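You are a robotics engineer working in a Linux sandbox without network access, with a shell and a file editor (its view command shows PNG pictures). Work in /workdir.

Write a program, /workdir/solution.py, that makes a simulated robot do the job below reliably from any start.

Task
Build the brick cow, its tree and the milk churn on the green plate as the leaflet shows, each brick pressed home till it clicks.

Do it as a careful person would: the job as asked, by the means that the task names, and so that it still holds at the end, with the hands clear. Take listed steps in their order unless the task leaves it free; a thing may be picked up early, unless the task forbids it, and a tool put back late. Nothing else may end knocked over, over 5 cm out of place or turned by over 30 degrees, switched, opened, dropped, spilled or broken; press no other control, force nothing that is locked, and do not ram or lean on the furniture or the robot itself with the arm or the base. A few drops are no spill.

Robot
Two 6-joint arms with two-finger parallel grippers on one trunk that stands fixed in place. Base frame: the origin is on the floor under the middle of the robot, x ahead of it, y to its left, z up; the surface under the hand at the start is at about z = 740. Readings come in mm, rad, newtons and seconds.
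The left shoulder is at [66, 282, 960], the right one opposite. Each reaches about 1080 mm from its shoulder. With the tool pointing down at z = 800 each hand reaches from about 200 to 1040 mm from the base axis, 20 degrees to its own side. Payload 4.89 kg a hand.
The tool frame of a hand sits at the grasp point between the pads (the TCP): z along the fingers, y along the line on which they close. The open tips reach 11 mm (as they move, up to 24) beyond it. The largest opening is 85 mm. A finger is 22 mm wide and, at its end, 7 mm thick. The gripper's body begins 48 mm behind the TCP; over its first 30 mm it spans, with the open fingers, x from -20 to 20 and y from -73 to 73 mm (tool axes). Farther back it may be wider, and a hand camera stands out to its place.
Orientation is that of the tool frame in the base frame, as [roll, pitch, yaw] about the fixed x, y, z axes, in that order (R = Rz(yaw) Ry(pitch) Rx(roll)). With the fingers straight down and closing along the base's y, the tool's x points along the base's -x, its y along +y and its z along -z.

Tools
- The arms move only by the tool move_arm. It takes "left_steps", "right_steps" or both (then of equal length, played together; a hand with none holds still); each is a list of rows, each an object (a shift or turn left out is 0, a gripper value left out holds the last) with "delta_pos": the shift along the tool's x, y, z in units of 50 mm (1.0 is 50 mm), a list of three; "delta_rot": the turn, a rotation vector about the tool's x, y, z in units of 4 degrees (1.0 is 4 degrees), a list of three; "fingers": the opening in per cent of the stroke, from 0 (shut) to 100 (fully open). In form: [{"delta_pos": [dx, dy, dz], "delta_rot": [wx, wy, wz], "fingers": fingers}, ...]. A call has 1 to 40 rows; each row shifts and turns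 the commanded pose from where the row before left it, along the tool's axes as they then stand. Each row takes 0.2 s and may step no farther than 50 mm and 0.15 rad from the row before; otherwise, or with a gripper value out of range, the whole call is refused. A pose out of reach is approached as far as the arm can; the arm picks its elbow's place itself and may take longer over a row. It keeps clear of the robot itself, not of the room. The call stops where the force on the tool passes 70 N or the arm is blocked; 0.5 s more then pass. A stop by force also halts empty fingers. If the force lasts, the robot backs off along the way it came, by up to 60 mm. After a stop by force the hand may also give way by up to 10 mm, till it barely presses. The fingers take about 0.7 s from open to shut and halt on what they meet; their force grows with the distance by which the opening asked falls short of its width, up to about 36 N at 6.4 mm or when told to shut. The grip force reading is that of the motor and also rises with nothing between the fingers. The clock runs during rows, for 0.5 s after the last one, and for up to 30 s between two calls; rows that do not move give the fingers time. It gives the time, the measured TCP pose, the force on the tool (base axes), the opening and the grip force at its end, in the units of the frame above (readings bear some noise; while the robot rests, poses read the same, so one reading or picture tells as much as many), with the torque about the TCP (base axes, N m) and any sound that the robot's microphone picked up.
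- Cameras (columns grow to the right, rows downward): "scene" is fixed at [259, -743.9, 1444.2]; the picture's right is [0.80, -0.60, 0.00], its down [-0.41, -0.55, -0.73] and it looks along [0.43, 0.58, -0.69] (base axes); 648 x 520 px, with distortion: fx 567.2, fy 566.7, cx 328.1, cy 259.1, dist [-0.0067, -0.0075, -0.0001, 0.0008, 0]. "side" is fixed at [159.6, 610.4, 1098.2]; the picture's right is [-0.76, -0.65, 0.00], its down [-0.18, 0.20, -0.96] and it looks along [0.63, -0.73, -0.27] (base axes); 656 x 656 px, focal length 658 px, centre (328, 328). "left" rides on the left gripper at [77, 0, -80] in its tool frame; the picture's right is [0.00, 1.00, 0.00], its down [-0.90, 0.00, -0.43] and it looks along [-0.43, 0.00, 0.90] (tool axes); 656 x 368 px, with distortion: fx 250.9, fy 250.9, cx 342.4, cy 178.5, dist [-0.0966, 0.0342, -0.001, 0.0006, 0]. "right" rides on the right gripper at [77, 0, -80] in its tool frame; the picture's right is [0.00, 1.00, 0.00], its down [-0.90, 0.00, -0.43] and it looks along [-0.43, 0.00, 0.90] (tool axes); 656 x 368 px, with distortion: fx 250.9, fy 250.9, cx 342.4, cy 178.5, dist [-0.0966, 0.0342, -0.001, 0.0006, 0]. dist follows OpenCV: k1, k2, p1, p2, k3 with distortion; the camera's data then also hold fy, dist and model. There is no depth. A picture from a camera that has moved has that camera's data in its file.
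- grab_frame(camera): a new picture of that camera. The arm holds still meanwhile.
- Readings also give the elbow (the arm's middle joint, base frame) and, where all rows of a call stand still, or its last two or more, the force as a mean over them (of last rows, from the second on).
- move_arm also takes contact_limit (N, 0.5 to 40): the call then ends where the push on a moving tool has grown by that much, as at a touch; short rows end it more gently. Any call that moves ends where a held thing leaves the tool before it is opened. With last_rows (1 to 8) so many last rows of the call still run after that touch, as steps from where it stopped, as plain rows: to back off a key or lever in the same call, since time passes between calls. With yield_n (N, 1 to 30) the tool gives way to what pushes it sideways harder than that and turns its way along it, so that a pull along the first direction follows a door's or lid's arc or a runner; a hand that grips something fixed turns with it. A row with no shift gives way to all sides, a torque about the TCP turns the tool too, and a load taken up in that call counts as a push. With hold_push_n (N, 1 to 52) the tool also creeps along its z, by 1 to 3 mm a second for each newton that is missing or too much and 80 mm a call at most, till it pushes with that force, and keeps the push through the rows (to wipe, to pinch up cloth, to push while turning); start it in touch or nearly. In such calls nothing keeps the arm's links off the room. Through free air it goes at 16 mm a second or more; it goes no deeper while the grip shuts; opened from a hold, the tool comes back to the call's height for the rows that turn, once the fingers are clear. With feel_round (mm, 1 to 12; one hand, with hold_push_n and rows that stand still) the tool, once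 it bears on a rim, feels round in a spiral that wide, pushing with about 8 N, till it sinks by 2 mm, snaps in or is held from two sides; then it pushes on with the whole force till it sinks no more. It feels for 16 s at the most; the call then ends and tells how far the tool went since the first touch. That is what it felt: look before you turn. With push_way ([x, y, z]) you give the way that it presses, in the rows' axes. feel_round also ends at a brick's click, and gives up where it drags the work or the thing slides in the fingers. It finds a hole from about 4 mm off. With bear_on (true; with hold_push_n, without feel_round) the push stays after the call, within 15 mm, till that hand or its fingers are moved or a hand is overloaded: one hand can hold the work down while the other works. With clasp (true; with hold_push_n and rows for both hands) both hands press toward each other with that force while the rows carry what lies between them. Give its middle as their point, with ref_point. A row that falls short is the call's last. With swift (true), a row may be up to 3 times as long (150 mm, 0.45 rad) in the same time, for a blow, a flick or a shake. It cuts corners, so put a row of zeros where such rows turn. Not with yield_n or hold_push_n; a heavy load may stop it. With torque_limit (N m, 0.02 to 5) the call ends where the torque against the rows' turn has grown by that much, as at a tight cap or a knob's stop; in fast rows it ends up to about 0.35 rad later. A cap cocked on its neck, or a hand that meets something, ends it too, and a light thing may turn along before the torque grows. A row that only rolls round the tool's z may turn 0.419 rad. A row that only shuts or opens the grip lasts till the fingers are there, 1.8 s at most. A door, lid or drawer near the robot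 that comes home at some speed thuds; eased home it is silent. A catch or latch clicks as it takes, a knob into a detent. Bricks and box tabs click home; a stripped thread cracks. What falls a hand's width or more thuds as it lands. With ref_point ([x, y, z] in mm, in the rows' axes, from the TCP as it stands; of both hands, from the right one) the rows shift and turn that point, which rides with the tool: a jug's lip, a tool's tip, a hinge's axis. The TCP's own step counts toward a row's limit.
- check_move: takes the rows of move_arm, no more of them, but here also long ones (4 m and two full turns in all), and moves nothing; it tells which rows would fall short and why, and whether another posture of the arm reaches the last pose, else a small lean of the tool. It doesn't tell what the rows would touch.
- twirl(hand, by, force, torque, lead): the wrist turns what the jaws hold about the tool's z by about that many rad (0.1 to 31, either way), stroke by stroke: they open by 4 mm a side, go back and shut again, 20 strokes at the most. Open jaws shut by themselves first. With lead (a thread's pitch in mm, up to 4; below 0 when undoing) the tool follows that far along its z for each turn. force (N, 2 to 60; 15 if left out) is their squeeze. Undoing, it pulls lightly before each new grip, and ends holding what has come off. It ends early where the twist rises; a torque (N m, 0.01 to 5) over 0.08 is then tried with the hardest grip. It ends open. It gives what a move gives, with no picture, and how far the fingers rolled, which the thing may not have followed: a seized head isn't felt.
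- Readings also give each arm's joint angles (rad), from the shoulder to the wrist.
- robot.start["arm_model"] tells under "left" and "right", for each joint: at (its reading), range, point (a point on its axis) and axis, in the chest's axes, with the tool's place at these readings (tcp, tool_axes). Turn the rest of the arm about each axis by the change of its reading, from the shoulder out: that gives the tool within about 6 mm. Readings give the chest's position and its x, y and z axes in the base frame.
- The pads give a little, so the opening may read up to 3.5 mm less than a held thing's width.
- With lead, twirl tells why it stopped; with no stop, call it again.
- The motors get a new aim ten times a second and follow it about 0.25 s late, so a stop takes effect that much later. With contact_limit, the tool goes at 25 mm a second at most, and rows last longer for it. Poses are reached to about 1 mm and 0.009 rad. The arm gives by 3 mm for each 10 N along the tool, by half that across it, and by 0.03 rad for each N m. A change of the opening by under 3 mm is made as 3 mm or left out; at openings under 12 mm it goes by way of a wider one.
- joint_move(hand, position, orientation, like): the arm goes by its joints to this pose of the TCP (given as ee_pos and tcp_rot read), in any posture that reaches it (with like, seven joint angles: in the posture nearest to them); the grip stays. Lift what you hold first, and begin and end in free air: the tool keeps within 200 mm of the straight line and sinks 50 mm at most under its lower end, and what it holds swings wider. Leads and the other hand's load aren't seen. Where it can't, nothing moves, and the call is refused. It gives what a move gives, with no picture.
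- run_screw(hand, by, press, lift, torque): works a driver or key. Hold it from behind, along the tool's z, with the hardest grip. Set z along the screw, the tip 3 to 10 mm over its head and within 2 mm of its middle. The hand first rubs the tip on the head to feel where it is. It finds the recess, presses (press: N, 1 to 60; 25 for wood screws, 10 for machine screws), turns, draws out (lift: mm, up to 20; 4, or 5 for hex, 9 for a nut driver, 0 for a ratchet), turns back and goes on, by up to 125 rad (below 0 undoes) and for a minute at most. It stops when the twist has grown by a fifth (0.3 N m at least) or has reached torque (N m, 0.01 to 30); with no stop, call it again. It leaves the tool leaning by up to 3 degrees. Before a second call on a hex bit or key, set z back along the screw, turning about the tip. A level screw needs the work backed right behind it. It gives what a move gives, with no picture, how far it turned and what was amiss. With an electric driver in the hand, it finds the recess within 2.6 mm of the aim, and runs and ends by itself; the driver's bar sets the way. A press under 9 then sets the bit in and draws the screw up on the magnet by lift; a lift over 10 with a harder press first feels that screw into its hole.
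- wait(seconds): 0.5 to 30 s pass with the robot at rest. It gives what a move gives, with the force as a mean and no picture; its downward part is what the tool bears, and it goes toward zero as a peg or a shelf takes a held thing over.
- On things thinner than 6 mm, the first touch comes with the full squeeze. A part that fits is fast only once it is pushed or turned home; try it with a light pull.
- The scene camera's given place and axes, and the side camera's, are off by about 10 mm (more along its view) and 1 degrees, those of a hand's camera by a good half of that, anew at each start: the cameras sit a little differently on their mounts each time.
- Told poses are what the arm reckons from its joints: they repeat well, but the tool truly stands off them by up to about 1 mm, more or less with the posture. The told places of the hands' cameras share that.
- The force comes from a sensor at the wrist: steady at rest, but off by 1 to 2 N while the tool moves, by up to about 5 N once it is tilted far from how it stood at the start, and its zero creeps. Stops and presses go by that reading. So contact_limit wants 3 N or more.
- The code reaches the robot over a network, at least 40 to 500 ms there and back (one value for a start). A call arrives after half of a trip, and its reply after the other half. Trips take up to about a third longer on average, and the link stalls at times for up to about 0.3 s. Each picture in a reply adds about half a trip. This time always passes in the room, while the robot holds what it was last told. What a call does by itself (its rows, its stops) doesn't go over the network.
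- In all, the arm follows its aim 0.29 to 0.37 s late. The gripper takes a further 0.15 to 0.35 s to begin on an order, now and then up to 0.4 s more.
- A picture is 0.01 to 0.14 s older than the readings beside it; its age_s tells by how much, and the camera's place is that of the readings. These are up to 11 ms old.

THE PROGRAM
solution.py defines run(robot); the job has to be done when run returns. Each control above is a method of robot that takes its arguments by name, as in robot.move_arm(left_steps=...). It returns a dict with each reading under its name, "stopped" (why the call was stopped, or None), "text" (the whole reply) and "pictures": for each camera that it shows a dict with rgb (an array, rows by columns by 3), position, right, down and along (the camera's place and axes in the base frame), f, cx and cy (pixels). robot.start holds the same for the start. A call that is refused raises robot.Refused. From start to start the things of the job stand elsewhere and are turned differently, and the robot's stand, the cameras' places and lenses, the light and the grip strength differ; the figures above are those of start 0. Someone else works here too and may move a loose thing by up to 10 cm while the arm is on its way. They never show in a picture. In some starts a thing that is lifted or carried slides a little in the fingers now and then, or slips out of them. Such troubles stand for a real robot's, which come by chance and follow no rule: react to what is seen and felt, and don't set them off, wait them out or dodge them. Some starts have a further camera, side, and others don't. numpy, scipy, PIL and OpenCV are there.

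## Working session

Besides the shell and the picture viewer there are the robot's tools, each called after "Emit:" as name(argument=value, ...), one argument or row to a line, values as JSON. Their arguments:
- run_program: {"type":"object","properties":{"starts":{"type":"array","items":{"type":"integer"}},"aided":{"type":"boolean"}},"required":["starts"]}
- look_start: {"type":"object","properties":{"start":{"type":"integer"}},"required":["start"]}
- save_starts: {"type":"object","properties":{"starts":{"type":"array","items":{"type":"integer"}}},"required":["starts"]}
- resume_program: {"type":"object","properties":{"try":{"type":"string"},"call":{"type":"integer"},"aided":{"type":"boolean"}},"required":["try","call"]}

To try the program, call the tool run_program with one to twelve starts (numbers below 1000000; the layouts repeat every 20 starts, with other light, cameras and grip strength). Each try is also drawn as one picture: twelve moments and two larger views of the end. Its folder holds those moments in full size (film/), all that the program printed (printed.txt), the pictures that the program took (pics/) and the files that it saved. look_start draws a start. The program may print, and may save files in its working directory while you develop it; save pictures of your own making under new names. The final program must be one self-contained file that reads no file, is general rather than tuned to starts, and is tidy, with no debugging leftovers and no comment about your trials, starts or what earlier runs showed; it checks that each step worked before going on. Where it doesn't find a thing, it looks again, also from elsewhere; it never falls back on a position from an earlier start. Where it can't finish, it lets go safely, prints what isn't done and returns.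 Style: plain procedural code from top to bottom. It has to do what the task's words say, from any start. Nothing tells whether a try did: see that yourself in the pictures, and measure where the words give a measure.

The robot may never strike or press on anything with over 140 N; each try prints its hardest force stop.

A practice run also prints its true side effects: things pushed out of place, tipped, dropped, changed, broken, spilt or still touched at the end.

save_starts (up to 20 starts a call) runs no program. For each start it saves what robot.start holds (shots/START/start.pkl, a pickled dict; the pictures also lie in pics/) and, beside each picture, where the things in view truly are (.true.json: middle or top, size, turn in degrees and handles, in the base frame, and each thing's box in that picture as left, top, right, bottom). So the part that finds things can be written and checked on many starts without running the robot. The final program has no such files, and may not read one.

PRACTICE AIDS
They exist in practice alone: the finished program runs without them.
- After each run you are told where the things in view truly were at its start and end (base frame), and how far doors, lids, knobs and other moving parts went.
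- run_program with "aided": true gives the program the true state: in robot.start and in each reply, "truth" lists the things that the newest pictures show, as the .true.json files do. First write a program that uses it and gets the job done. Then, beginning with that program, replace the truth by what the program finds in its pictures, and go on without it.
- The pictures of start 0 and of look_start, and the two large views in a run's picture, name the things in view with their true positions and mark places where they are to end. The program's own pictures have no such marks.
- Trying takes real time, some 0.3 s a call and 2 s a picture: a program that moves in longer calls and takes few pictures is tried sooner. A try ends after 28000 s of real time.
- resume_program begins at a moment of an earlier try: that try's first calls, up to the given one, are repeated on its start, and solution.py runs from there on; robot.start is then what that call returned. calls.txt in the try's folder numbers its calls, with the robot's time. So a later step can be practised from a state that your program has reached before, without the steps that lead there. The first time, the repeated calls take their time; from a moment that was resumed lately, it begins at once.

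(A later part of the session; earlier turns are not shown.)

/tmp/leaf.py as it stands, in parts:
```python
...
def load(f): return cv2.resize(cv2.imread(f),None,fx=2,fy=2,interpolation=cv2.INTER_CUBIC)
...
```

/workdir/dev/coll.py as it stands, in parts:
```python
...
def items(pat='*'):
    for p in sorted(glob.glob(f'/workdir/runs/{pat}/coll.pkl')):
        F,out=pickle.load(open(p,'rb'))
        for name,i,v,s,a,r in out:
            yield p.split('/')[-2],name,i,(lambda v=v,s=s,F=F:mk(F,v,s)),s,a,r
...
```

```bash
cd /workdir && cat src/7_fallen.py && cat dev/tr.sh && sed -n 1,40p dev/crop.py
```

```text
# ---------------------------------------------------------------- parts that have fallen

def rays_of(view):
    """For each pixel, its line of sight in the camera's frame, one unit deep."""
    if view['hand'] not in state['rays']:
        lens = np.array([[view['focal'][0], 0, view['centre'][0]], [0, view['focal'][1], view['centre'][1]], [0, 0, 1]])
        spots = np.float32(np.dstack(np.indices(view['colour'].shape)[::-1]))
        rays = cv2.undistortPoints(spots.reshape(-1, 1, 2), lens, view['dist']).reshape(spots.shape)
        state['rays'][view['hand']] = np.dstack([rays, np.ones(rays.shape[:2])])
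    return state['rays'][view['hand']]


def votes_for(view, kind):
    """For each pixel: 1 where the part's colour shows and nothing known accounts for it, -1 where the part isn't, else 0."""
    colour, known = KINDS[kind][0], [thing for thing in obstacles() if thing[0] != PLATE]
    camera = camera_of(view)
    rays = rays_of(view) @ camera[:3, :3].T
    ends = camera[:3, 3] + rays * (state['table'] - camera[2, 3]) / np.minimum(rays[..., 2:], -0.01)
    before_leaflet = ends[..., 0] < cv2.erode(state['foot'][None], np.ones((1, 101)))[0, cell_of(ends)[1]]
    shows = painted(view, colour) * masked(view, [thing for thing in known if KINDS[thing[0]][0] == colour])['seen']
    shows = cv2.morphologyEx(shows * (before_leaflet | (colour != 'pale')), cv2.MORPH_OPEN, np.ones((3, 3)))
    return shows - (painted(view, 'table') + painted(view, 'green')) * masked(view, known)['seen']


def best_voted(views, kind, *boxes):
    """The votes of the point in these boxes that most views agree to lie in the part, and that point."""
    pictures, best = [votes_for(view, kind) for view in views], []
    for low, high in boxes:
        low = np.maximum(low, (GRID_X[0], GRID_Y[0], state['table'] + 4))
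        grid = np.stack(np.meshgrid(*(np.arange(a, b, 4.0) for a, b in zip(low, high)), indexing='ij'), -1)
        rows = grid.reshape(len(grid), -1, 3)
        votes = sum(sample(picture, pixels(view, carry(inv(camera_of(view)), rows))) for view, picture in zip(views, pictures))
        votes = votes * state['search area'][cell_of(rows)]
        votes = gaussian_filter(votes.reshape(grid.shape[:3]), (1.5, 1.5, 1), mode='nearest') - 0.004 * (grid[..., 2] - state['table'])
        best.append((votes.max(), grid.reshape(-1, 3)[votes.argmax()]))
    return max(best, key=lambda one: one[0])


def extents(view, kind, middle):
    """How far the part's patch in a picture reaches in each of 24 directions, and whether it surely ends there."""
    votes, local = votes_for(view, kind), carry(inv(camera_of(view)), middle)
    _, labels = cv2.connectedComponents(cv2.morphologyEx(np.uint8(votes > 0), cv2.MORPH_CLOSE, np.ones((5, 5))))
    near = sample(labels.astype(np.float32), pixels(view, local + box_skin((-6, -6, 0), (6, 6, 0), 2))[None].round()).astype(int)
    if not near.any():
        return None
    patch = labels == np.bincount(near[near > 0]).argmax()
    rays = rays_of(view)[patch, :2] @ circle(24).T
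    unsure = cv2.dilate(cv2.morphologyEx(np.uint8((votes == 0) & ~patch), cv2.MORPH_OPEN, np.ones((4, 4))), np.ones((9, 9)))
    return rays.max(0), unsure[patch][rays.argmax(0)] == 0


def rings_seen(views, kind, pose):
    """For a part's top and for its underside: above 0 if rings show where this pose has them, below 0 if not, 0 if no view faces it."""
    _, shape, along, across, height = KINDS[kind]
    wall = (half_size(kind)[0] - 3, np.inf, half_size(kind)[0] - 0.2)
    below = (lattice(1, 1), wall) if shape == 'round' else (lattice(along - 1, across - 1), TUBE_RING)
    steps, shifts = np.arange(-60, 61), np.int32(square_round(np.array([60, 60]), 3))
    yaws, scores = np.arange(0, 1.6, 0.1) if shape == 'round' else (-0.04, 0, 0.04), []
    for face, spots, ring in ((flat(0, 0, height + STUD_HEIGHT), studs_of(kind), STUD_RING), (stance(0, 0, 0), *below)):
        turned = [{**view, 'tool': inv(pose @ face) @ view['tool']} for view in views]
        rings = from_above(turned, steps, steps, 0, lambda view, uv: ring_layer(view, uv, *ring) - 0.45)[0]
        places = [shifts[:, None] + np.int32(np.round(spots @ flat(0, 0, 0, yaw)[:2, :2])) for yaw in yaws]
        scores.append(max(rings[tuple(place.T)].mean(0).max() for place in places))
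    return np.array(scores).ravel()


def studs_up(views, kind, pose):
    """Whether a part that seems to stand at this pose shows its studs rather than its underside."""
    upside_down = pose @ stance(0, 0, KINDS[kind][4] + STUD_HEIGHT)
    return rings_seen(views, kind, pose)[0] > max(rings_seen(views, kind, upside_down)[1], 0)


def floor_under(point):
    """The height of the highest studs under a point, or else of the table."""
    tops = [place[2, 3] + KINDS[kind][4] for kind, place in obstacles() if outside(kind, carry(inv(place), point)) < 0]
    return max([state['table']] + [top + STUD_HEIGHT for top in tops if top < point[2]])


def lying_pose(views, kind, middle):
    """Fits the part's outline to the views, starting from each face that it could lie on. Gives the pose and its misfit."""
    found = [(view, *one) for view in views for one in [extents(view, kind, middle)] if one is not None]
    if len(found) < 3:
        return None, np.inf
    cameras = np.array([inv(camera_of(view)) for view, _, _ in found])
    reaches, sure = (np.array([one[i] for one in found]) for i in (1, 2))
    sure = sure * (0.4 if KINDS[kind][0] == 'pale' else 1.0)
    centre, ways = flat(0, 0, -KINDS[kind][4] / 2), circle(24).T
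    points = np.c_[carry(centre, hull_points(kind)), np.ones(len(hull_points(kind)))]

    def misses(six, start):
        local = points @ (cameras @ start @ nudge(six)).transpose(0, 2, 1)
        miss = (((local[..., :2] / local[..., 2:3]) @ ways).max(1) - reaches) * local[..., 2].mean(1, keepdims=True)
        miss = np.sign(miss) * np.sqrt(np.log1p((miss / 1.5) ** 2) * np.where(miss > 0, sure, 1) / len(found))
        pose = start @ nudge(six)
        return np.r_[miss.ravel(), (pose - start)[2] * (2, 2, 2, 0.08)]

    faces = [(0, 0), (90, 0), (0, -90), (180, 0)] + [(-90, 0), (0, 135)] * (KINDS[kind][1] == 'slope')
    fits = []
    for face in faces:
        for yaw in range(0, round(np.degrees(symmetry(kind))) if face in ((0, 0), (180, 0)) else 360, 45):
            start = frame(middle, Rotation.from_euler('xyz', (*face, yaw), degrees=True))
            start[2, 3] += floor_under(middle) - (points @ start[2]).min()
            best = least_squares(misses, np.zeros(6), args=(start,), x_scale=(1, 1, 1, 0.05, 0.05, 0.05), max_nfev=25, ftol=1e-3)
            fits.append((2 * best.cost, start @ nudge(best.x) @ centre))
    least = min(misfit for misfit, _ in fits)
    fits = [(misfit - 12 * rings_seen(views, kind, pose).sum(), misfit, pose) for misfit, pose in fits if misfit < least + 6]
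    state['fits'] = fits  # DEV
    _, misfit, pose = min(fits, key=lambda one: one[0])
    return pose, misfit


def standing(views, kind, middle):
    """The part that plainly stands upright at a point, or None. On the bare table it may be another one of that colour."""
    floor = floor_under(middle)
    if floor > state['table']:
        tries, least = [(kind, floor - sunk) for sunk in (0, 2, 4)], 0.5
    else:
        tries, least = {(other, floor) for other, *_ in LEAFLET[len(state['built']):] if KINDS[other][0] == KINDS[kind][0]}, 0.6
    _, share, pose, kind = max(((*scan(views, other, square_round(middle, int(half_size(other).max()) - 4), z), other)
                                for other, z in tries), key=lambda one: one[0])
    plain = share > least and studs_up(views, kind, pose) and (floor > state['table'] or has_room(kind, pose))
    return {'kind': kind, 'pose': pose} if plain else None


def find_fallen(views, kind, hint):
    """Finds a part that may lie any way up, on the table or on other things, and looks at it from all round. Else None.

    Where the views don't show it clearly, it is sought at the hint. What stands there may prove to be of another kind."""
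    plate = state['plate'][:3, 3]
    votes, middle = best_voted(views, kind, ((0, GRID_Y[0], 0), (GRID_X[-1], GRID_Y[-1], plate[2] + 40)),
                               (plate - 130, (*plate[:2] + 130, survey_height() - 50)))
    trace('!voted', kind, middle, votes)  # DEV
    middle = middle if votes > 1 else hint
    if middle is None:
        return None
    sides = [(0, 0, 160)] + [(yaw, 0.6, 160) for yaw in (2.3, 1.15, 0, -1.15, -2.3)]
    close = views_of(hand_for(middle[:2]), middle, sides)
    views = close + sorted(views, key=lambda view: np.linalg.norm(camera_of(view)[:3, 3] - middle))[:6]
    votes, middle = best_voted(views, kind, (middle - 40, middle + 40))
    upright = standing(close, kind, middle)
    if upright is not None:
        trace('!standing', kind, upright['kind'], upright['pose'][:2, 3])  # DEV
        return upright
    pose, misfit = lying_pose(views, kind, middle)
    trace('!lying', kind, middle, votes, 'misfit', misfit, *([] if pose is None else ['centre', carry(pose, np.array([0, 0, KINDS[kind][4] / 2 + 2.25])), 'up', pose[:3, 2], 'x', pose[:3, 0]]))  # DEV
    if votes < 1 or misfit > 50:
        return None
    if pose[2, 2] > 0.99 and pose[2, 3] < state['table'] + 3 and has_room(kind, pose):
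        pose = scan(close, kind, square_round(pose[:2, 3], 4), state['table'])[2]
    return {'kind': kind, 'pose': pose}


def turns_to_go(kind, down):
    """How many more times a part has to be turned over once it has settled, and the angle through which it settles."""
    half = np.r_[half_size(kind), KINDS[kind][4] / 2]
    axis = np.argmax(abs(down) / half)
    if axis == 2:
        turns = 0 if down[2] < 0 else 2
    elif KINDS[kind][1] == 'slope':
        turns = 1 if axis == 0 and down[0] < 0 else 2
    else:
        turns = 1 if half[1 - axis] < 35 else 2
    return turns, np.arccos(min(abs(down[axis]), 1))


def pinches_of(part):
    """The ways to close the fingers on a lying part, square to its faces or not: a cost, the pinch's frame and the width."""
    kind, pose = part['kind'], part['pose']
    hull, is_round = hull_points(kind), KINDS[kind][1] == 'round'
    level = flat(0, 0, 0, np.arctan2(pose[2, 1], pose[2, 0]) * is_round)
    turns = [(0, level @ nudge(np.r_[0, 0, 0, axis] * np.pi / 2)) for axis in ((0, 0, 0), (0, 0, 1), (1, 0, 0))]
    askew = 0 if is_round and abs(pose[2, 2]) > 0.95 else 25
    turns += [(askew, inv(pose) @ flat(*pose[:3, 3], yaw)) for yaw in np.arange(8) * np.pi / 8]
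    pinches = []
    for cost, turn in turns:
        points = carry(inv(turn), hull)
        middle, sizes = (points.min(0) + points.max(0)) / 2, np.ptp(points, axis=0)
        pinches += [(cost + 0.05 * abs(offset), turn @ flat(*middle + (offset, 0, 0)), sizes[1])
                    for offset in (0, 16, -16, 32, -32) if offset == 0 or abs(offset) < sizes[0] / 2 - 10]
    return pinches


def righting_ways(part):
    """The grasps of a lying part, each with a cost, a tilt for letting it go and the width; the best first."""
    tilts, ways = np.radians(np.arange(-45, 46, 15)), []
    for (cost, pinch, width), side, tilt in product(pinches_of(part), (0, np.pi), tilts):
        up = (part['pose'] @ pinch)[2, :3]
        grasp = pinch @ nudge([0, 0, 0, 0, np.arctan2(up[0], up[2]), 0]) @ stance(0, 0, 0, side, tilt)
        if width < 70 and abs(up[1]) < 0.65 and (part['pose'] @ grasp)[2, 2] < -0.66:
            for release in tilts:
                turns, settling = turns_to_go(part['kind'], -(stance(0, 0, 0, 0, release) @ inv(grasp))[2, :3])
                more = 30 * turns + 25 * settling + 3 * tilt ** 2 + 3 * release ** 2 + 10 * up[1] ** 2 + 0.04 * width
                ways += [(cost + more, grasp, release, width)] if settling < 0.9 else []
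    return sorted(ways, key=lambda way: way[0])


def righting_plan(part):
    """The best way to take a lying part and put it on a free spot of the table, upright or nearer to it; or None."""
    things, hull = obstacles(), hull_points(part['kind'])
    spots = free_spots(part, part['pose'][:2, 3])[:90:6]
    for _, grasp, release, width in righting_ways(part):
        for back in (0, 2, 4, 6, 8, 10, 12, 13, 14):
            pose = grasp @ flat(0, 0, 8 - fingertip(width) - back)
            pick, place = part['pose'] @ pose, stance(0, 0, 0, 0, release)
            place = raised(place, -carry(place @ inv(pose), hull)[:, 2].min())
            hands = [hand for hand in sorted(SIDE, key=lambda hand: strain(hand, pick)) if strain(hand, pick) < np.inf]
            if not hands or carry(inv(pose), hull)[:, 2].min() < -42 or carry(place, hand_skin(width))[:, 2].min() < 2:
                continue
            if max(crowding(pick @ flat(0, 0, -away), width + 4, things) for away in (0, 15, 30)) == np.inf:
                continue
            for hand, spot, turn in product(hands, spots, (0, 0.8, -0.8, 1.6, -1.6, 2.4, -2.4)):
                there = flat(*spot, heading(pick) + turn) @ place
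                if strain(hand, there) < 1.5 and crowding(there, width + 4, things) < 1.5:
                    return {'hand': hand, 'pose': pose, 'width': width, 'spot': there @ inv(pose)}
            break
    return None


def stand_up(part):
    """Takes a lying part to a free spot, turning it towards upright. Gives the point where its middle should then be."""
    plan, middle = righting_plan(part), np.array([0, 0, KINDS[part['kind']][4] / 2])
    if plan is None:
        trace('!no righting plan')  # DEV
        return carry(part['pose'], middle)
    hand, width, pose = plan['hand'], plan['width'], part['pose'] @ plan['pose']
    trace('!righting', hand, 'width', width, 'approach', pose[:3, 2], 'release', (plan['spot'] @ plan['pose'])[:3, 2], 'up', plan['spot'][:3, 2], 'at', plan['spot'][:3, 3])  # DEV
    opening = next((width + more for more in (22, 16) if crowding(pose, width + more - 7, obstacles()) < np.inf), width + 11)
    near = drawn_in(hand, pose @ flat(0, 0, -32))
    above = drawn_in(hand, raised(near, 50))
    if travel(hand, above, opening) and move(hand, near):
        move(hand, pose, step=5, contact_limit=4)
        trace('reached', deg6(inv(pose) @ tool(hand)))  # DEV
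        if np.linalg.norm((tool(hand) - pose)[:3, 3]) < 5 and set_fingers(hand, 0) > 5:
            trace('pinched', reading(hand, 'gripper_width'))  # DEV
            state['held'] = {'hand': hand, 'kind': part['kind'], 'width': reading(hand, 'gripper_width'),
                             'grip': inv(plan['pose']), 'from': part['pose']}
            move(hand, near, step=10)
            put_away(plan['spot'])
        else:
            set_fingers(hand, opening)
            move(hand, near, step=10)
    move(hand, drawn_in(hand, raised(state['aim'][hand], 50)))
    return carry(min(part['pose'], plan['spot'], key=lambda place: np.hypot(*(place - tool(hand))[:2, 3])), middle)


def account_for_all(views):
    """Finds each part that the last stocktaking left missing, in its views or in further ones, and stands it up."""
    shifts, hints = [50, 0], {}
    for _ in range(10):
        part = next(filter(None, (find_fallen(views, kind, hints.pop(kind, None)) for kind in dict.fromkeys(missing()))), None)
        if part is None and not (missing() and shifts):
            return
        if part is None:
            views = survey(shifts.pop())
        elif part['kind'] not in missing():
            views, state['loose'] = survey(), [part]
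        elif part['pose'][2, 3] == state['table']:
            state['loose'].append(part)
            continue
        else:
            hints[part['kind']] = stand_up(part)
            if outside(PLATE, (inv(state['plate']) @ part['pose'])[:2, 3]) < 50:
                find_plate()
            views = views_round(hints[part['kind']][:2])
        take_stock(views)


def search(xy, doubted=None):
    """Takes stock round a spot and accounts for all parts. One that still seems to stand where it was doubted gets a closer look."""
    trace('!search', xy)  # DEV
    views = views_round(xy)
    take_stock(views)
    if doubted is not None:
        state['loose'] = [part for part in state['loose'] if np.hypot(*(part['pose'] - doubted['pose'])[:2, 3]) > 8]
    account_for_all(views)
#!/bin/bash
awk -F'|' -v a=$2 -v b=$3 '$1+0>=a && $1+0<=b && NF>1' /workdir/runs/$1/trace.txt | sed 's/the force on the tool changed.*/touch/; s/(the readings.*//; s/; the commanded.*//' | cut -c1-150
import sys,pickle,glob,cv2,numpy as np
def pic(run,call):
    L=pickle.load(open(f'/workdir/runs/{run}/log.pkl','rb'))
    F=[f for f in sorted(glob.glob(f'/workdir/runs/{run}/pics/*.png'),key=lambda f:int(f.split('/')[-1].split('_')[0])) if '/000_' not in f]
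    G=[i for i,l in enumerate(L) if l[0]=='grab_frame']
    k=max(j for j,g in enumerate(G) if g<=call)
    return cv2.imread(F[k])
if __name__=='__main__':
    x0,y0,x1,y1,z,cols=map(float,sys.argv[1].split(','));ims=[]
    for a in sys.argv[2:]:
        if ':' in a: run,a=a.split(':')
        im=cv2.resize(pic(run,int(a))[int(y0):int(y1),int(x0):int(x1)],None,fx=z,fy=z,interpolation=cv2.INTER_CUBIC)
        cv2.putText(im,a,(3,14),0,0.5,(255,0,255),1);ims.append(im)
    cols=int(cols)
    while len(ims)%cols: ims.append(0*ims[0])
    cv2.imwrite('/tmp/crop.png',np.vstack([np.hstack(ims[i:i+cols]) for i in range(0,len(ims),cols)]))
```

```bash
cd /workdir && ls runs/029_start115 && sed -n 370,428p runs/029_start115/calls.txt | cut -c1-260
```

```text
calls.txt
film
film.png
log.pkl
pics
printed.txt
solution.py
trace.txt
370 535.7 s move_arm
371 537.8 s move_arm
372 539.9 s move_arm
373 540.1 s grab_frame
374 541.5 s move_arm
375 547.1 s move_arm
376 548.8 s move_arm
377 550.3 s move_arm
378 552.6 s move_arm
379 552.7 s grab_frame
380 554.3 s move_arm
381 554.4 s grab_frame
382 556.1 s move_arm
383 556.2 s grab_frame
384 558.9 s move_arm
385 559.0 s grab_frame
386 561.4 s move_arm
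387 561.5 s grab_frame
388 563.1 s move_arm
389 563.2 s grab_frame
390 565.9 s move_arm
391 565.9 s grab_frame
392 570.5 s move_arm
393 570.6 s grab_frame
394 573.5 s move_arm
395 573.5 s grab_frame
396 576.4 s move_arm
397 576.5 s grab_frame
398 579.3 s move_arm
399 579.4 s grab_frame
400 582.2 s move_arm
401 582.2 s grab_frame
402 605.4 s move_arm
403 612.8 s move_arm
404 614.0 s move_arm
405 616.3 s move_arm
406 618.6 s move_arm
407 620.3 s move_arm
408 624.8 s move_arm
409 628.1 s move_arm
410 629.4 s move_arm
411 630.8 s move_arm
412 632.1 s move_arm
413 635.6 s move_arm
414 635.9 s grab_frame
415 637.5 s move_arm
416 637.6 s grab_frame
417 639.2 s move_arm
418 639.3 s grab_frame
419 642.0 s move_arm
420 642.2 s grab_frame
421 643.8 s move_arm
422 643.9 s grab_frame
423 646.3 s move_arm
424 646.4 s grab_frame
425 649.6 s move_arm
426 649.8 s grab_frame
427 652.3 s move_arm
428 652.4 s grab_frame
```

```bash
cd /workdir && python3 dev/crop.py 0,0,656,368,0.8,3 029_start115:391 393 395 397 399 401 414 416 418 && grep -n -i "plate" runs/029_start115/trace.txt | cut -c1-170 | tail -30
```

```text
1:66|72 calibrated left [4.53 -2.11 -2.06 -0.27 0.70 -0.40] plate [690.26 -173.59 739.71 -0.08 -0.08 95.74] worst [0.10 0.23 0.09 0.14 0.04 0.24 0.14]
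2:81|97 calibrated right [5.02 -2.25 -3.83 0.11 -0.30 0.37] plate [689.68 -173.15 739.55 -0.04 -0.07 95.76] worst [0.28 0.13 0.18 0.11 0.12 0.16 0.11]
8:90|130 plate [0.17 0.23 0.12 0.00 -0.11 0.01] fit 0.99
21:110|157 plate [-0.25 -0.10 -0.00 -0.11 0.09 -0.01] fit 0.96
35:132|187 plate [-0.25 -0.73 -0.22 0.05 -0.10 0.07] fit 0.95
48:152|220 plate [0.36 0.25 0.36 -0.12 0.07 0.21] fit 0.96
61:171|247 plate [0.59 -0.24 -0.25 -0.01 0.12 0.06] fit 1.00
76:192|275 plate [0.25 -0.02 0.23 -0.07 -0.02 0.06] fit 0.99
89:211|302 plate [-0.07 0.17 -0.37 -0.02 0.05 -0.07] fit 0.99
109:244|352 plate [-0.78 -0.01 0.10 0.02 0.08 -0.05] fit 0.99
125:270|389 plate [-0.58 -0.36 -0.01 0.04 0.02 -0.12] fit 0.99
135:281|402 PLAN 9 white 2x4 plate left direct 1.21 at [624.00 171.00] grasp [0.00 0.00 0.00] tilt 0.00
136:283|406 sight white 2x4 plate scan 0.87 fit 1.00 moved [0.55 -0.18 0.11 -2.09]
139:290|419 plate [0.13 0.18 0.12 -0.06 0.00 -0.02] fit 0.95
161:333|478 plate [0.12 0.02 -0.02 -0.05 -0.00 0.16] fit 0.98
176:355|512 plate [0.04 0.07 0.27 -0.01 -0.06 0.08] fit 0.96
200:424|646 !plate found [672.00 -178.00 739.63 -0.00 -0.00 -102.27]
213:459|700 plate [-0.20 0.19 -0.01 0.07 0.41 0.16] fit 0.97
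222:472|716 plate [-0.07 0.25 -0.46 -0.07 -0.01 0.17] fit 0.97
233:490|743 plate [-0.14 -0.75 0.91 -0.03 -0.04 0.05] fit 0.93
245:508|769 plate [0.15 -0.00 -0.15 0.01 -0.06 -0.07] fit 0.95
259:530|806 plate [0.11 -0.90 -0.26 0.00 -0.13 -0.03] fit 1.00
274:554|844 plate [-0.14 0.17 -0.17 0.02 -0.16 -0.20] fit 0.88
287:574|873 plate [-0.07 -0.23 0.38 -0.10 0.12 0.01] fit 0.98
295:583|884 PLAN 18 lime 4x4 plate right direct 0.01 at [823.00 -203.00] grasp [0.00 0.00 -90.01] tilt 0.00
296:586|889 sight lime 4x4 plate scan 0.87 fit 0.98 moved [-0.32 -0.19 -0.11 -0.29]
299:593|899 plate [0.05 -0.19 -0.06 -0.06 -0.01 -0.01] fit 0.98
311:612|927 plate [0.06 -0.06 -0.07 0.00 -0.14 0.06] fit 0.97
```

View /tmp/crop.png

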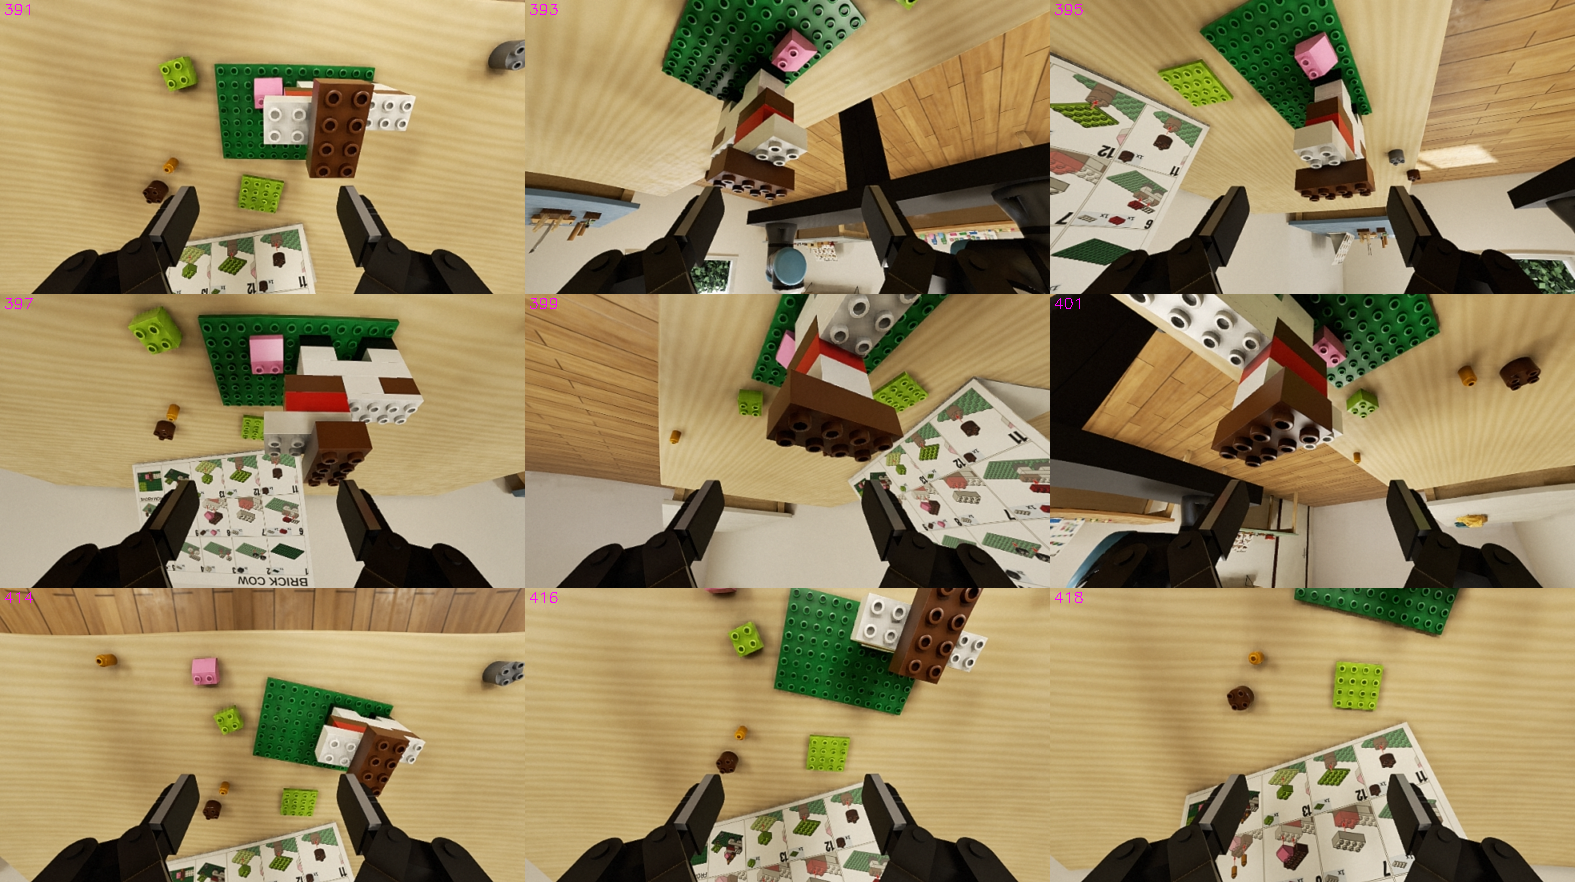

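```bash
cd /workdir && cat dev/rec.py && python3 - <<'E'
import pickle,numpy as np
np.set_printoptions(precision=2,suppress=True,linewidth=200)
L=pickle.load(open('runs/029_start115/log.pkl','rb'))
for i in range(400,413):
    l=L[i]
    print(i,l[0],{k:(len(v) if isinstance(v,list) else v) for k,v in l[1].items()})
    r=l[2]
    print('   ',{k:(np.round(v,2) if not isinstance(v,(str,type(None),dict)) else v) for k,v in r.items() if k.startswith('right') and 'joint' not in k and 'elbow' not in k or k in('stopped','heard')})
E
```

```text
# ---------------------------------------------------------------- dev recorder
import pickle as _pickle, traceback as _tb, time as _time
_run = run
LOG = []
class _Rec:
    def __init__(s, robot):
        s.robot = robot; s.start = robot.start; s.Refused = robot.Refused
        LOG.append(('start', {}, s.slim(robot.start)))
    def slim(s, r):
        r = {k: v for k, v in r.items() if k != 'text'}
        r['pictures'] = {c: {k: v for k, v in p.items() if k != 'rgb'} for c, p in r.get('pictures', {}).items()}
        return r
    def __getattr__(s, name):
        def call(**kw):
            try:
                r = getattr(s.robot, name)(**kw)
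            except s.Refused as e:
                LOG.append((name, kw, {'refused': str(e)})); raise
            LOG.append((name, kw, s.slim(r)))
            return r
        return call
def run(robot):
    t0 = _time.time()
    try:
        _run(_Rec(robot))
    except Exception:
        _tb.print_exc()
        print(_tb.format_exc()[-600:])
    _pickle.dump(LOG, open('log.pkl', 'wb'))
    open('trace.txt', 'w').write('\n'.join(TRACE))
    print('calls', len(LOG), 'real s', round(_time.time() - t0))
400 move_arm {'right_steps': 10}
    {'stopped': None, 'right_ee_pos': array([ 663.9, -194.3,  908.7]), 'right_tcp_rot': array([-3.14,  0.61,  0.98]), 'right_wrist_force': array([ 2.2, -0.5,  1. ]), 'right_torque': array([ 0.14,  0.18, -0.18]), 'right_gripper_width': np.float64(85.1), 'right_gripper_force': np.float64(0.1)}
401 grab_frame {'camera': 'right'}
    {'stopped': None}
402 move_arm {'right_steps': 2}
    {'stopped': None, 'right_ee_pos': array([ 663.8, -194.5,  914.5]), 'right_tcp_rot': array([-3.14,  0.61,  0.98]), 'right_wrist_force': array([ 2.2, -0.9,  1.2]), 'right_torque': array([ 0.21,  0.16, -0.22]), 'right_gripper_width': np.float64(85.1), 'right_gripper_force': np.float64(0.0)}
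403 move_arm {'right_steps': 32}
    {'stopped': None, 'right_ee_pos': array([ 659.1, -231.8,  856.2]), 'right_tcp_rot': array([-3.14,  0.52, -1.58]), 'right_wrist_force': array([-1.6, -0.7,  0.4]), 'right_torque': array([ 0.  , -0.17, -0.11]), 'right_gripper_width': np.float64(57.9), 'right_gripper_force': np.float64(0.0)}
404 move_arm {'right_steps': 3}
    {'stopped': None, 'right_ee_pos': array([ 659.7, -231.8,  806.3]), 'right_tcp_rot': array([-3.14,  0.52, -1.58]), 'right_wrist_force': array([-1.5, -1.1,  0.6]), 'right_torque': array([ 0.06, -0.15, -0.08]), 'right_gripper_width': np.float64(57.9), 'right_gripper_force': np.float64(0.1)}
405 move_arm {'right_steps': 8, 'contact_limit': 4}
    {'stopped': None, 'right_ee_pos': array([ 659.6, -215.5,  778.5]), 'right_tcp_rot': array([ 3.14,  0.52, -1.57]), 'right_wrist_force': array([-0.8, -1.5,  0.9]), 'right_torque': array([ 0.09, -0.09, -0.08]), 'right_gripper_width': np.float64(57.9), 'right_gripper_force': np.float64(0.1)}
406 move_arm {'right_steps': 1}
    {'stopped': None, 'right_ee_pos': array([ 659.6, -215.6,  778.8]), 'right_tcp_rot': array([ 3.14,  0.52, -1.57]), 'right_wrist_force': array([-1.1, -1.2,  0.6]), 'right_mean force': array([-1.01, -1.27,  1.15]), 'right_torque': array([ 0.08, -0.11, -0.11]), 'right_gripper_width': np.float64(32.0), 'right_gripper_force': np.float64(41.0)}
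407 move_arm {'right_steps': 5}
    {'stopped': None, 'right_ee_pos': array([ 659.6, -231.5,  806.4]), 'right_tcp_rot': array([ 3.14,  0.52, -1.57]), 'right_wrist_force': array([-0.7, -0.9,  0.1]), 'right_torque': array([ 0.07, -0.04, -0.06]), 'right_gripper_width': np.float64(32.0), 'right_gripper_force': np.float64(40.2)}
408 move_arm {'right_steps': 19}
    {'stopped': None, 'right_ee_pos': array([ 580.2, -350.8,  812.5]), 'right_tcp_rot': array([ 3.14,  0.52, -1.57]), 'right_wrist_force': array([-1.3, -1.3,  0.7]), 'right_torque': array([ 0.08, -0.14, -0.08]), 'right_gripper_width': np.float64(32.0), 'right_gripper_force': np.float64(40.4)}
409 move_arm {'right_steps': 13, 'contact_limit': 4}
    {'stopped': "stopped in row 13 (right hand): the force on the tool changed by as much as was asked; the commanded pose now lies on the row's line, as far along as the tool got", 'right_ee_pos': array([ 580.2, -350.2,  768.9]), 'right_tcp_rot': array([ 3.14,  0.52, -1.57]), 'right_wrist_force': array([-0.8, -0.4,  0.8]), 'right_torque': array([-0.01, -0.08, -0.08]), 'right_gripper_width': np.float64(32.0), 'right_gripper_force': np.float64(40.3)}
410 move_arm {'right_steps': 1}
    {'stopped': None, 'right_ee_pos': array([ 580.1, -350.2,  768.9]), 'right_tcp_rot': array([-3.14,  0.52, -1.58]), 'right_wrist_force': array([-0.9, -0.5,  0.8]), 'right_mean force': array([-0.91, -0.45,  0.74]), 'right_torque': array([-0.02, -0.09, -0.07]), 'right_gripper_width': np.float64(38.7), 'right_gripper_force': np.float64(0.2)}
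411 move_arm {'right_steps': 4}
    {'stopped': None, 'right_ee_pos': array([ 580.1, -350.1,  800.9]), 'right_tcp_rot': array([-3.14,  0.52, -1.58]), 'right_wrist_force': array([-1.1, -1.2,  0.3]), 'right_torque': array([ 0.08, -0.13, -0.11]), 'right_gripper_width': np.float64(38.7), 'right_gripper_force': np.float64(0.0)}
412 move_arm {'right_steps': 3}
    {'stopped': None, 'right_ee_pos': array([ 579.6, -349.9,  850.6]), 'right_tcp_rot': array([-3.14,  0.52, -1.58]), 'right_wrist_force': array([-1.2, -0.4,  0.6]), 'right_torque': array([-0.03, -0.14, -0.11]), 'right_gripper_width': np.float64(38.7), 'right_gripper_force': np.float64(0.0)}
```

```bash
cd /workdir && cat src/6_act.py src/8_main.py
```

```text
# ---------------------------------------------------------------- handling a part

def viewpoints(hand, pose, skin, aheads=(40, 25, 10, -5), ups=(30, 45, 70, 100, 130)):
    """The poses above and ahead of a working pose from which the camera sees that place, the best first."""
    things = obstacles()
    for up, ahead in product(ups, aheads):
        there = raised(pose @ flat(-ahead, 0, 0), up)
        above = raised(pose, there[2, 3] - pose[2, 3])
        if reachable(hand, there) and all(clearance(one, skin, things) > 8 for one in [above] + between(hand, above, there, 15)):
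            yield there


def sight_part(plan, opening):
    """Looks at the part from close by and corrects its pose. False if it isn't where it was."""
    hand, part, kind = plan['hand'], plan['part'], plan['part']['kind']
    length = half_size(kind).max()
    pose = part['pose'] @ plan['grasp']['pose']
    aheads = [ahead for ahead in (55, 40, 25, 10, -5) if ahead < 88 - length]
    there = next(viewpoints(hand, pose, hand_skin(opening), aheads, (45, 65, 90, 120, 160)), drawn_in(hand, raised(pose, 160)))
    if not travel(hand, there, opening):
        return False
    view = masked(look(hand), [(other, pose) for other, pose in built_parts() if pose[2, 3] + KINDS[other][4] > part['pose'][2, 3]])
    yaws = heading(part['pose']) + np.linspace(-1, 1, 9) * (5 / length if length > 10 else 0)
    _, share, pose = scan([view], kind, square_round(part['pose'][:2, 3], 22), part['pose'][2, 3], yaws)
    six, agreed = fit(view, [(kind, pose)], pose, (3, 3, 0.6, 0, 0, 0.1 * (length > 10)))
    trace('sight', kind, 'scan', share, 'fit', agreed, 'moved', deg6(inv(part['pose']) @ pose @ nudge(six))[[0, 1, 2, 5]])  # DEV
    if share < 0.35 or agreed < 0.4 or not studs_up([view], kind, pose) or np.hypot(*(pose - part['pose'])[:2, 3]) > 9:
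        return False
    part['pose'] = pose @ nudge(six)
    return True


def grip_seen(view, held, slack):
    """How the held part seems to have moved about the pinch, and how well it agrees with the picture."""
    pose = view['tool'] @ held['grip']
    return fit(view, [(held['kind'], pose)], pose @ held['pinch'], slack, (4, 3, 2, 1.5, 1.5))


def shift_grip(held, six):
    held['grip'] = held['grip'] @ held['pinch'] @ nudge(six) @ inv(held['pinch'])


def pick(plan):
    """Takes the part. False, with the hand open and above the table, if that fails."""
    hand, part, grasp = plan['hand'], plan['part'], plan['grasp']
    kind, width, things = part['kind'], grasp['width'], obstacles(part)
    opening = width + next((more for more in (14, 10) if clearance(part['pose'] @ grasp['pose'], hand_skin(width + more), things) > 4), 7)
    if not sight_part(plan, opening):
        return False
    pose = part['pose'] @ grasp['pose']
    above = drawn_in(hand, raised(pose, max(state['aim'][hand][2, 3] - pose[2, 3], 28)))
    if not (move(hand, above, raised(pose, 26)) and move(hand, pose, step=5, contact_limit=5)):
        move(hand, above)
        return False
    held = {'hand': hand, 'kind': kind, 'width': width, 'pinch': grasp['pinch'], 'from': part['pose']}
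    set_fingers(hand, 0)
    state['held'] = held
    if holding():
        view = look(hand)
        held['grip'] = inv(view['tool']) @ part['pose']
        off = six_of(inv(part['pose'] @ grasp['pinch']) @ view['tool'] @ inv(grasp['pose']) @ grasp['pinch'])
        round_one = KINDS[kind][1] == 'round'
        shift_grip(held, off * (0, 1, 0, 0, 0, not round_one))
        held['slack'] = (3, 0.4, 0, 0, 0, 0.005 if not round_one else 0.1 * (width > 20))
        six, agreed = grip_seen(view, held, held['slack'])
        trace('gripped', reading(hand, 'gripper_width'), reading(hand, 'gripper_force'), 'off', deg6(nudge(off)), 'seen', deg6(nudge(six))[[0, 1, 5]], agreed, 'free', deg6(nudge(grip_seen(view, held, (3, .4, 3, 0, .1, .005))[0]))[[0, 2, 4]])  # DEV
        if agreed > 0.3 and abs(six[0]) < 2.5:
            shift_grip(held, six * (0, 1, 0, 0, 0, 1))
            held['bias'], held['agreed'] = six[0], agreed
            state['loose'] = [other for other in state['loose'] if other is not part]
            move(hand, drawn_in(hand, raised(pose, 32)), step=16)
            return True
    state['held'] = None
    set_fingers(hand, opening)
    move(hand, above)
    return False


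def check_grip(view):
    """Whether the part still sits in the fingers as it was taken."""
    held = state['held']
    six, agreed = grip_seen(view, held, held['slack'])
    trace('held', 'dx', six[0] - held['bias'], deg6(nudge(six))[[1, 5]], agreed, 'free', deg6(nudge(grip_seen(view, held, (3, .4, 3, 0, .1, .005))[0]))[[0, 2, 4]])  # DEV
    shift, share = {'yellow': (1.7, 0.3), 'black': (1.2, 0.6)}.get(KINDS[held['kind']][0], (0.6, 0.6))
    if min(abs(six[0] - held['bias']), abs(six[0])) > shift or agreed < share * held['agreed']:
        return False
    shift_grip(held, six * (0, 0.5, 0, 0, 0, 0.5))
    return True


def let_go():
    """Opens the fingers a little and lifts them off the part."""
    held, state['held'] = state['held'], None
    set_fingers(held['hand'], held['width'] + 7)
    move(held['hand'], drawn_in(held['hand'], raised(state['aim'][held['hand']], 32)), step=16)


def set_down(spot):
    """Stands the held part on the table. Where something lies on that spot, it keeps hold."""
    held = state['held']
    hand, pose = held['hand'], spot @ inv(held['grip'])
    if not (travel(hand, drawn_in(hand, raised(pose, 45))) and holding()):
        return
    move(hand, raised(pose, -2), step=4, contact_limit=4, pressing=True)
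    trace('set down', deg6(inv(pose) @ tool(hand)), np.array(reading(hand, 'wrist_force')))  # DEV
    state['aim'][hand] = tool(hand)
    if tool(hand)[2, 3] > pose[2, 3] + 10:
        move(hand, drawn_in(hand, raised(pose, 45)))
    elif holding():
        let_go()
        if spot[2, 2] > 0.999:
            state['loose'].append({'kind': held['kind'], 'pose': spot})


def spare_spot():
    """Another free spot on the table for the held part, near the hand and within its reach."""
    held = state['held']
    pose = tool(held['hand']) @ held['grip']
    pose[2, 3] -= carry(pose, hull_points(held['kind']))[:, 2].min()
    spots = [flat(*spot[:2] - pose[:2, 3], spot[2]) @ pose for spot in free_spots(held, pose[:2, 3])
             if np.hypot(*spot[:2] - pose[:2, 3]) > 50]
    return next((spot for spot in spots if strain(held['hand'], spot @ inv(held['grip'])) < np.inf), held['from'])


def put_away(spot):
    """Frees the hand: puts its part on this spot of the table or, failing that, on another. False if the part has slipped out."""
    for attempt in range(3):
        if holding():
            set_down(spare_spot() if attempt or spot is None else spot)
    if state['held'] is None:
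        return True
    let_go()
    return False


def sight_plate(view):
    """Measures the plate's pose anew. False if it isn't where it was."""
    plate, bare = state['plate'], masked(view, built_parts())
    bare['seen'] *= view['seen']
    yaws = heading(plate) + np.radians([-1.5, 0, 1.5])
    rough = scan([bare], PLATE, square_round(plate[:2, 3], 4), plate[2, 3], yaws)[2]
    plate = flat(*(rough - plate)[:2, 3], 0) @ plate @ flat(0, 0, 0, heading(rough) - heading(plate))
    parts = [(PLATE, plate)] + [(kind, plate @ pose) for kind, pose in state['built']]
    six, agreed = fit(view, parts, plate, (3, 3, 1, 0.003, 0.003, 0.03))
    trace('plate', deg6(inv(state['plate']) @ plate @ nudge(six)), 'fit', agreed)  # DEV
    state['plate lost'] = agreed < 0.5 or not rim_agrees(bare, plate @ nudge(six))
    if not state['plate lost']:
        state['plate'] = plate @ nudge(six)
    return not state['plate lost']


def seat_viewpoint(seat, studs):
    """The pose from which the camera best sees the seat's studs past the held part."""
    held = state['held']
    hand, pose = held['hand'], state['plate'] @ seat @ inv(held['grip'])
    holes = carry(state['plate'] @ seat, studs + (0, 0, STUD_HEIGHT))

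    def shown(there):
        eye = (there @ state['mount'][hand])[:3, 3]
        return min(in_sight(holes, eye, [(held['kind'], there @ held['grip'])] + built_parts()).sum(), 4)

    return max(viewpoints(hand, pose, hand_skin(held['width'], held)), key=shown, default=drawn_in(hand, raised(pose, 130)))


def sight_seat(view, seat):
    """The seat's pose as the studs round it show it; None if the plate isn't there."""
    held = state['held']
    view = masked(view, [(held['kind'], view['tool'] @ held['grip'])])
    if not sight_plate(view):
        return None
    pose, parts = state['plate'] @ seat, [(PLATE, state['plate'])] + built_parts()
    within = np.linalg.norm(half_size(held['kind'])) + 14
    six = fit(view, parts, pose, (0.4, 0.4, 0, 0, 0, 0.003), (2, 1.5, 1.5), within)[0]
    trace('seat', deg6(nudge(six))[[0, 1, 5]])  # DEV
    return pose @ nudge(six)


def away_from_neighbours(kind, seat):
    """The direction, in the seat's frame, that leads away from a brick which the part will touch at its side."""
    for other, pose in state['built']:
        there = (inv(seat) @ pose)[:3, 3]
        if abs(there[2]) < 1 and outside(other, carry(inv(pose) @ seat, np.c_[top_outline(kind)[0], 0 * top_outline(kind)[0][:, 0]])).min() < 1:
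            return -there[:2] / np.linalg.norm(there[:2])
    return np.zeros(2)


def line_up(pose, away, studs):
    """Brings the held part to rest just over its studs and lightly against its neighbour. False if it can't.

    Each approach is a step big enough for the arm to make, and is repeated till it ends close enough."""
    held = state['held']
    hand, to_tool = held['hand'], inv(held['grip'])
    aside = pose @ flat(*3.5 * away, 10.5, 0.022) @ to_tool
    if not move(hand, raised(aside, max(state['aim'][hand][2, 3] - aside[2, 3], 3))):
        return False
    pose = pose @ flat(*-0.2 * away, 0)
    for _ in range(8):
        if not (move(hand, aside, step=10, contact_limit=6) and move(hand, raised(pose, HOVER) @ to_tool) and holding()):
            return False
        off = (carry(inv(pose) @ tool(hand) @ held['grip'], studs) - studs)[:, :2]
        shove = min(off.mean(0) @ away, 0) * away
        pose = pose @ flat(*shove, 0)
        trace('hover', deg6(inv(pose) @ tool(hand) @ held['grip']), np.linalg.norm(off - shove, axis=1).max(), np.linalg.norm(shove))  # DEV
        if np.linalg.norm(off - shove, axis=1).max() < 0.4:
            break
    return True


def unseated():
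    """How many of the parts that count as built have not clicked, or have popped off since."""
    return len(state['built']) - state['heard']['click'] + state['heard']['pop']


def press(hand, over, force, allowed, lean=None):
    """From so far over the seat, pushes down in small steps till the force is reached or no more joints than allowed are open.

    Eases off and gives the height left. On a part that juts out the push has a lean, and ends if it levers a joint open."""
    idle, seated, pops = reading(hand, 'wrist_force')[2], raised(state['aim'][hand], -over), state['heard']['pop']
    zero = np.array(reading(hand, 'wrist_force'))  # DEV
    for aim in range(1, -33, -2):
        aside = np.zeros(2) if lean is None else lean * min(2 - aim, 8)
        moved = move(hand, flat(*aside, aim) @ seated, pressing=True, step=2.5)
        push, height = reading(hand, 'wrist_force')[2] - idle, tool(hand)[2, 3] - seated[2, 3]
        levered = lean is not None and state['heard']['pop'] > pops
        trace(' press', HOVER - aim, 'h', height, 'F', push, 'side', (np.array(reading(hand, 'wrist_force')) - zero) @ state['plate'][:3, :2], 'xy', (tool(hand) - seated)[:3, 3] @ state['plate'][:3, :2])  # DEV
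        most = force if height < ENTERED else min(force, 26)
        if unseated() <= allowed or levered or not moved or push > most or height < -2.5:
            break
    if unseated() > allowed:
        move(hand, raised(seated, max(height, 0)), pressing=True)
    if unseated() <= allowed:
        move(hand, raised(seated, min(height + 0.3, 1)), pressing=True)
    return height


def push_down(plan, force, allowed, lean=None):
    """Presses at the plan's pose, with the shut fingertips or, if its grasp has a width, with a new grip. Gives the height left."""
    if plan is None:
        return 0
    hand, width, on_plate = plan['hand'], plan['grasp']['width'], inv(state['plate']) @ plan['pose']
    opening, over = (width + 7, 3) if width else (0, HOVER)
    set_fingers(hand, opening)
    there = next(viewpoints(hand, plan['pose'], hand_skin(opening)), None)
    if there is not None and travel(hand, there):
        sight_plate(look(hand))
    pose, height = state['plate'] @ on_plate, HOVER
    if not travel(hand, raised(pose, 28)):
        return 0
    if move(hand, raised(pose, over), step=5, contact_limit=5) and abs(set_fingers(hand, 0) - width) < 4:
        height = press(hand, over, force, allowed, lean)
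    set_fingers(hand, opening)
    move(hand, drawn_in(hand, raised(pose, 32)), step=16)
    return height


def firm_up(allowed):
    """Presses on top of each stack, the newest first, as long as more joints than allowed are open."""
    for foot in [seat for _, seat in state['built'][::-1] if seat[2, 3] < BRICK]:
        if unseated() > allowed:
            level = max(seat[2, 3] + KINDS[kind][4] for kind, seat in state['built'] if outside(kind, (inv(seat) @ foot)[:2, 3]) < 0)
            push_down(pressing_plan(state['plate'] @ flat(*foot[:2, 3], level + STUD_HEIGHT)), 30, allowed)
            trace('!firm up', state['heard'], unseated())  # DEV


def lean_for(kind, seat):
    """None, or the slant of the push on a part that juts out beyond the legs: the nose's leans towards them, a horn's is straight."""
    if KINDS[kind][1] == 'slope' or len(studs_of(kind)) == 1:
        return -0.2 * (state['plate'] @ seat)[:2, :2] @ away_from_neighbours(kind, seat)
    return None


def push_home(plan, heard):
    """Presses a part that stands free on its seat, unless it has clicked since these sounds. True once it is home.

    Fingertips on the studs of a slope or a round brick would cock it, so these are gripped anew."""
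    kind, seat = plan['part']['kind'], plan['seat']
    studs, lean = studs_under(kind, seat, state['built']), lean_for(kind, seat)
    before = len(state['built']) - heard['click'] + heard['pop']
    state['built'].append((kind, seat))
    for attempt, times in enumerate((1.4, 1.9, 1.9)):
        if attempt == 2 or (lean is not None and state['heard']['pop'] > heard['pop']):
            firm_up(before)
        if unseated() <= before:
            return True
        trace('!no click', kind)  # DEV
        if KINDS[kind][1] != 'box' and len(studs) > 1:
            push = {**plan, 'pose': state['plate'] @ seat @ plan['grasp']['pose']}
        else:
            push = pressing_plan(state['plate'] @ seat @ flat(*studs.mean(0)[:2], KINDS[kind][4] + STUD_HEIGHT))
        height = push_down(push, times * (6 + 2.8 * len(studs)), before, lean)
        if abs(height) > (ENTERED if attempt else 3):
            break
    if unseated() <= before or abs(height) < ENTERED:
        return True
    trace('!no click from above', kind)  # DEV
    state['misses'] += 1
    state['built'].pop()
    state['loose'].append({'kind': kind, 'pose': raised(state['plate'] @ seat, STUD_HEIGHT)})
    return False


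def seat_part(plan, offset):
    """Carries the held part to its seat and presses it home, aiming off by the offset. True once it is on its studs.

    A part that may have entered is never lifted, as the plate would come with it: it is let go and pressed again."""
    held, seat = state['held'], plan['seat']
    hand, kind = held['hand'], held['kind']
    studs = studs_under(kind, seat, state['built'])
    if not (travel(hand, seat_viewpoint(seat, studs)) and holding()):
        return False
    view = look(hand)
    pose = sight_seat(view, seat) if check_grip(view) else None
    if pose is None or not line_up(pose @ flat(*held['pinch'][:2, :2] @ offset, 0), away_from_neighbours(kind, seat), studs):
        return False
    heard = dict(state['heard'])
    height = press(hand, HOVER, 6 + 2.8 * len(studs), unseated() - 1, lean_for(kind, seat))
    if state['heard'] == heard and len(studs) == 1 and height > ENTERED:
        trace('!no click', kind)  # DEV
        state['misses'] += 1
        return False
    let_go()
    return push_home(plan, heard)


def has_landed(plan):
    """Whether the part that has just slipped out stands square on its seat. If it stands askew there, it counts as loose."""
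    kind, seat = plan['part']['kind'], state['plate'] @ plan['seat']
    part = {'kind': kind, 'pose': raised(seat, 3.5)}
    if np.hypot(*(tool(plan['hand']) - seat)[:2, 3]) > 50 or not sight_part({**plan, 'part': part}, plan['grasp']['width'] + 14):
        return False
    studs = studs_under(kind, plan['seat'], state['built'])
    trace('!landed', deg6(inv(seat) @ part['pose']))  # DEV
    if np.linalg.norm((carry(inv(seat) @ part['pose'], studs) - studs)[:, :2], axis=1).max() < 2.5:
        return True
    state['loose'].append(part)
    return False


# ---------------------------------------------------------------- the job

def add_part(step):
    """Does one step of the leaflet. True once its part is home."""
    kind, seat = step[0], seat_of(step)
    state['misses'], state['failed'] = 0, []
    for attempt in range(14):
        plan = plan_step(kind, seat)
        if plan is None:
            trace('!no plan', kind)  # DEV
            views = survey()
            take_stock(views)
            account_for_all(views)
            plan = plan_step(kind, seat)
        if plan is None:
            return False
        hand, origin = plan['hand'], plan['part']['pose']
        trace('PLAN', len(state['built']), kind, plan['hand'], 'relay %s' % plan['spot'][:2, 3] if 'spot' in plan else 'direct', plan['cost'], 'at', origin[:2, 3], 'grasp', deg6(plan['grasp']['pinch'])[[0, 1, 5]], 'tilt', np.degrees(np.arcsin((inv(plan['grasp']['pinch']) @ plan['grasp']['pose'])[0, 2])))  # DEV
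        if not pick(plan):
            state['failed'].append((hand, origin @ plan['grasp']['pose']))
            search(origin[:2, 3], plan['part'])
            continue
        if 'seat' in plan:
            if seat_part(plan, OFFSETS[state['misses'] % len(OFFSETS)]):
                return True
            if holding():
                trace('!put back', kind)  # DEV
                state['failed'].append((hand, state['plate'] @ plan['seat'] @ plan['grasp']['pose']))
        spot = plan.get('spot', origin if origin[2, 3] < state['table'] + 3 else None)
        dropped = state['held'] is not None and not put_away(spot)
        if state.pop('plate lost', False):
            views = find_plate()
            if views is None:
                return False
            take_stock(views)
            account_for_all(views)
        elif dropped:
            trace('!dropped', kind)  # DEV
            xy = tool(hand)[:2, 3]
            if 'seat' in plan and has_landed(plan) and push_home(plan, dict(state['heard'])):
                return True
            if missing():
                search(xy)
        elif attempt % 4 == 3:
            search(origin[:2, 3], plan['part'])
    return False


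def build():
    views = get_ready()
    if views is not None:
        state['plate'] = min(state['plate'], state['plate'] @ flat(0, 0, 0, np.pi), key=building_cost)
        account_for_all(views)
        for step in LEAFLET:
            if not add_part(step):
                break
        firm_up(0)


def run(robot):
    state.clear()
    state.update({'robot': robot, 'reply': robot.start, 'busy': None, 'held': None, 'skins': {}, 'rays': {},
                  'heard': {'click': 0, 'pop': 0},
                  'mount': {hand: CAMERA_MOUNT for hand in SIDE}, 'wood': {hand: np.float32([0.17, -0.4, 5.1]) for hand in SIDE},
                  'table': TABLE_GUESS, 'foot': np.full(len(GRID_Y), 2 * GRID_X[-1]),
                  'plate': None, 'built': [], 'loose': [], 'failed': []})
    state['aim'] = {hand: tool(hand) for hand in SIDE}
    home = tool('right')
    try:
        build()
    except robot.Refused as refusal:
        print('The robot refused a move:', refusal)
        state['aim'] = {hand: tool(hand) for hand in SIDE}
        if state['held'] is not None:
            put_away(None)
    travel('right', home)
    undone = [step[0] for step in LEAFLET[len(state['built']):]]
    if unseated() > 0:
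        undone.append('a joint that has not clicked home')
    print('Not done: ' + ', '.join(undone) if undone else 'The cow, the tree and the churn are built.')
```

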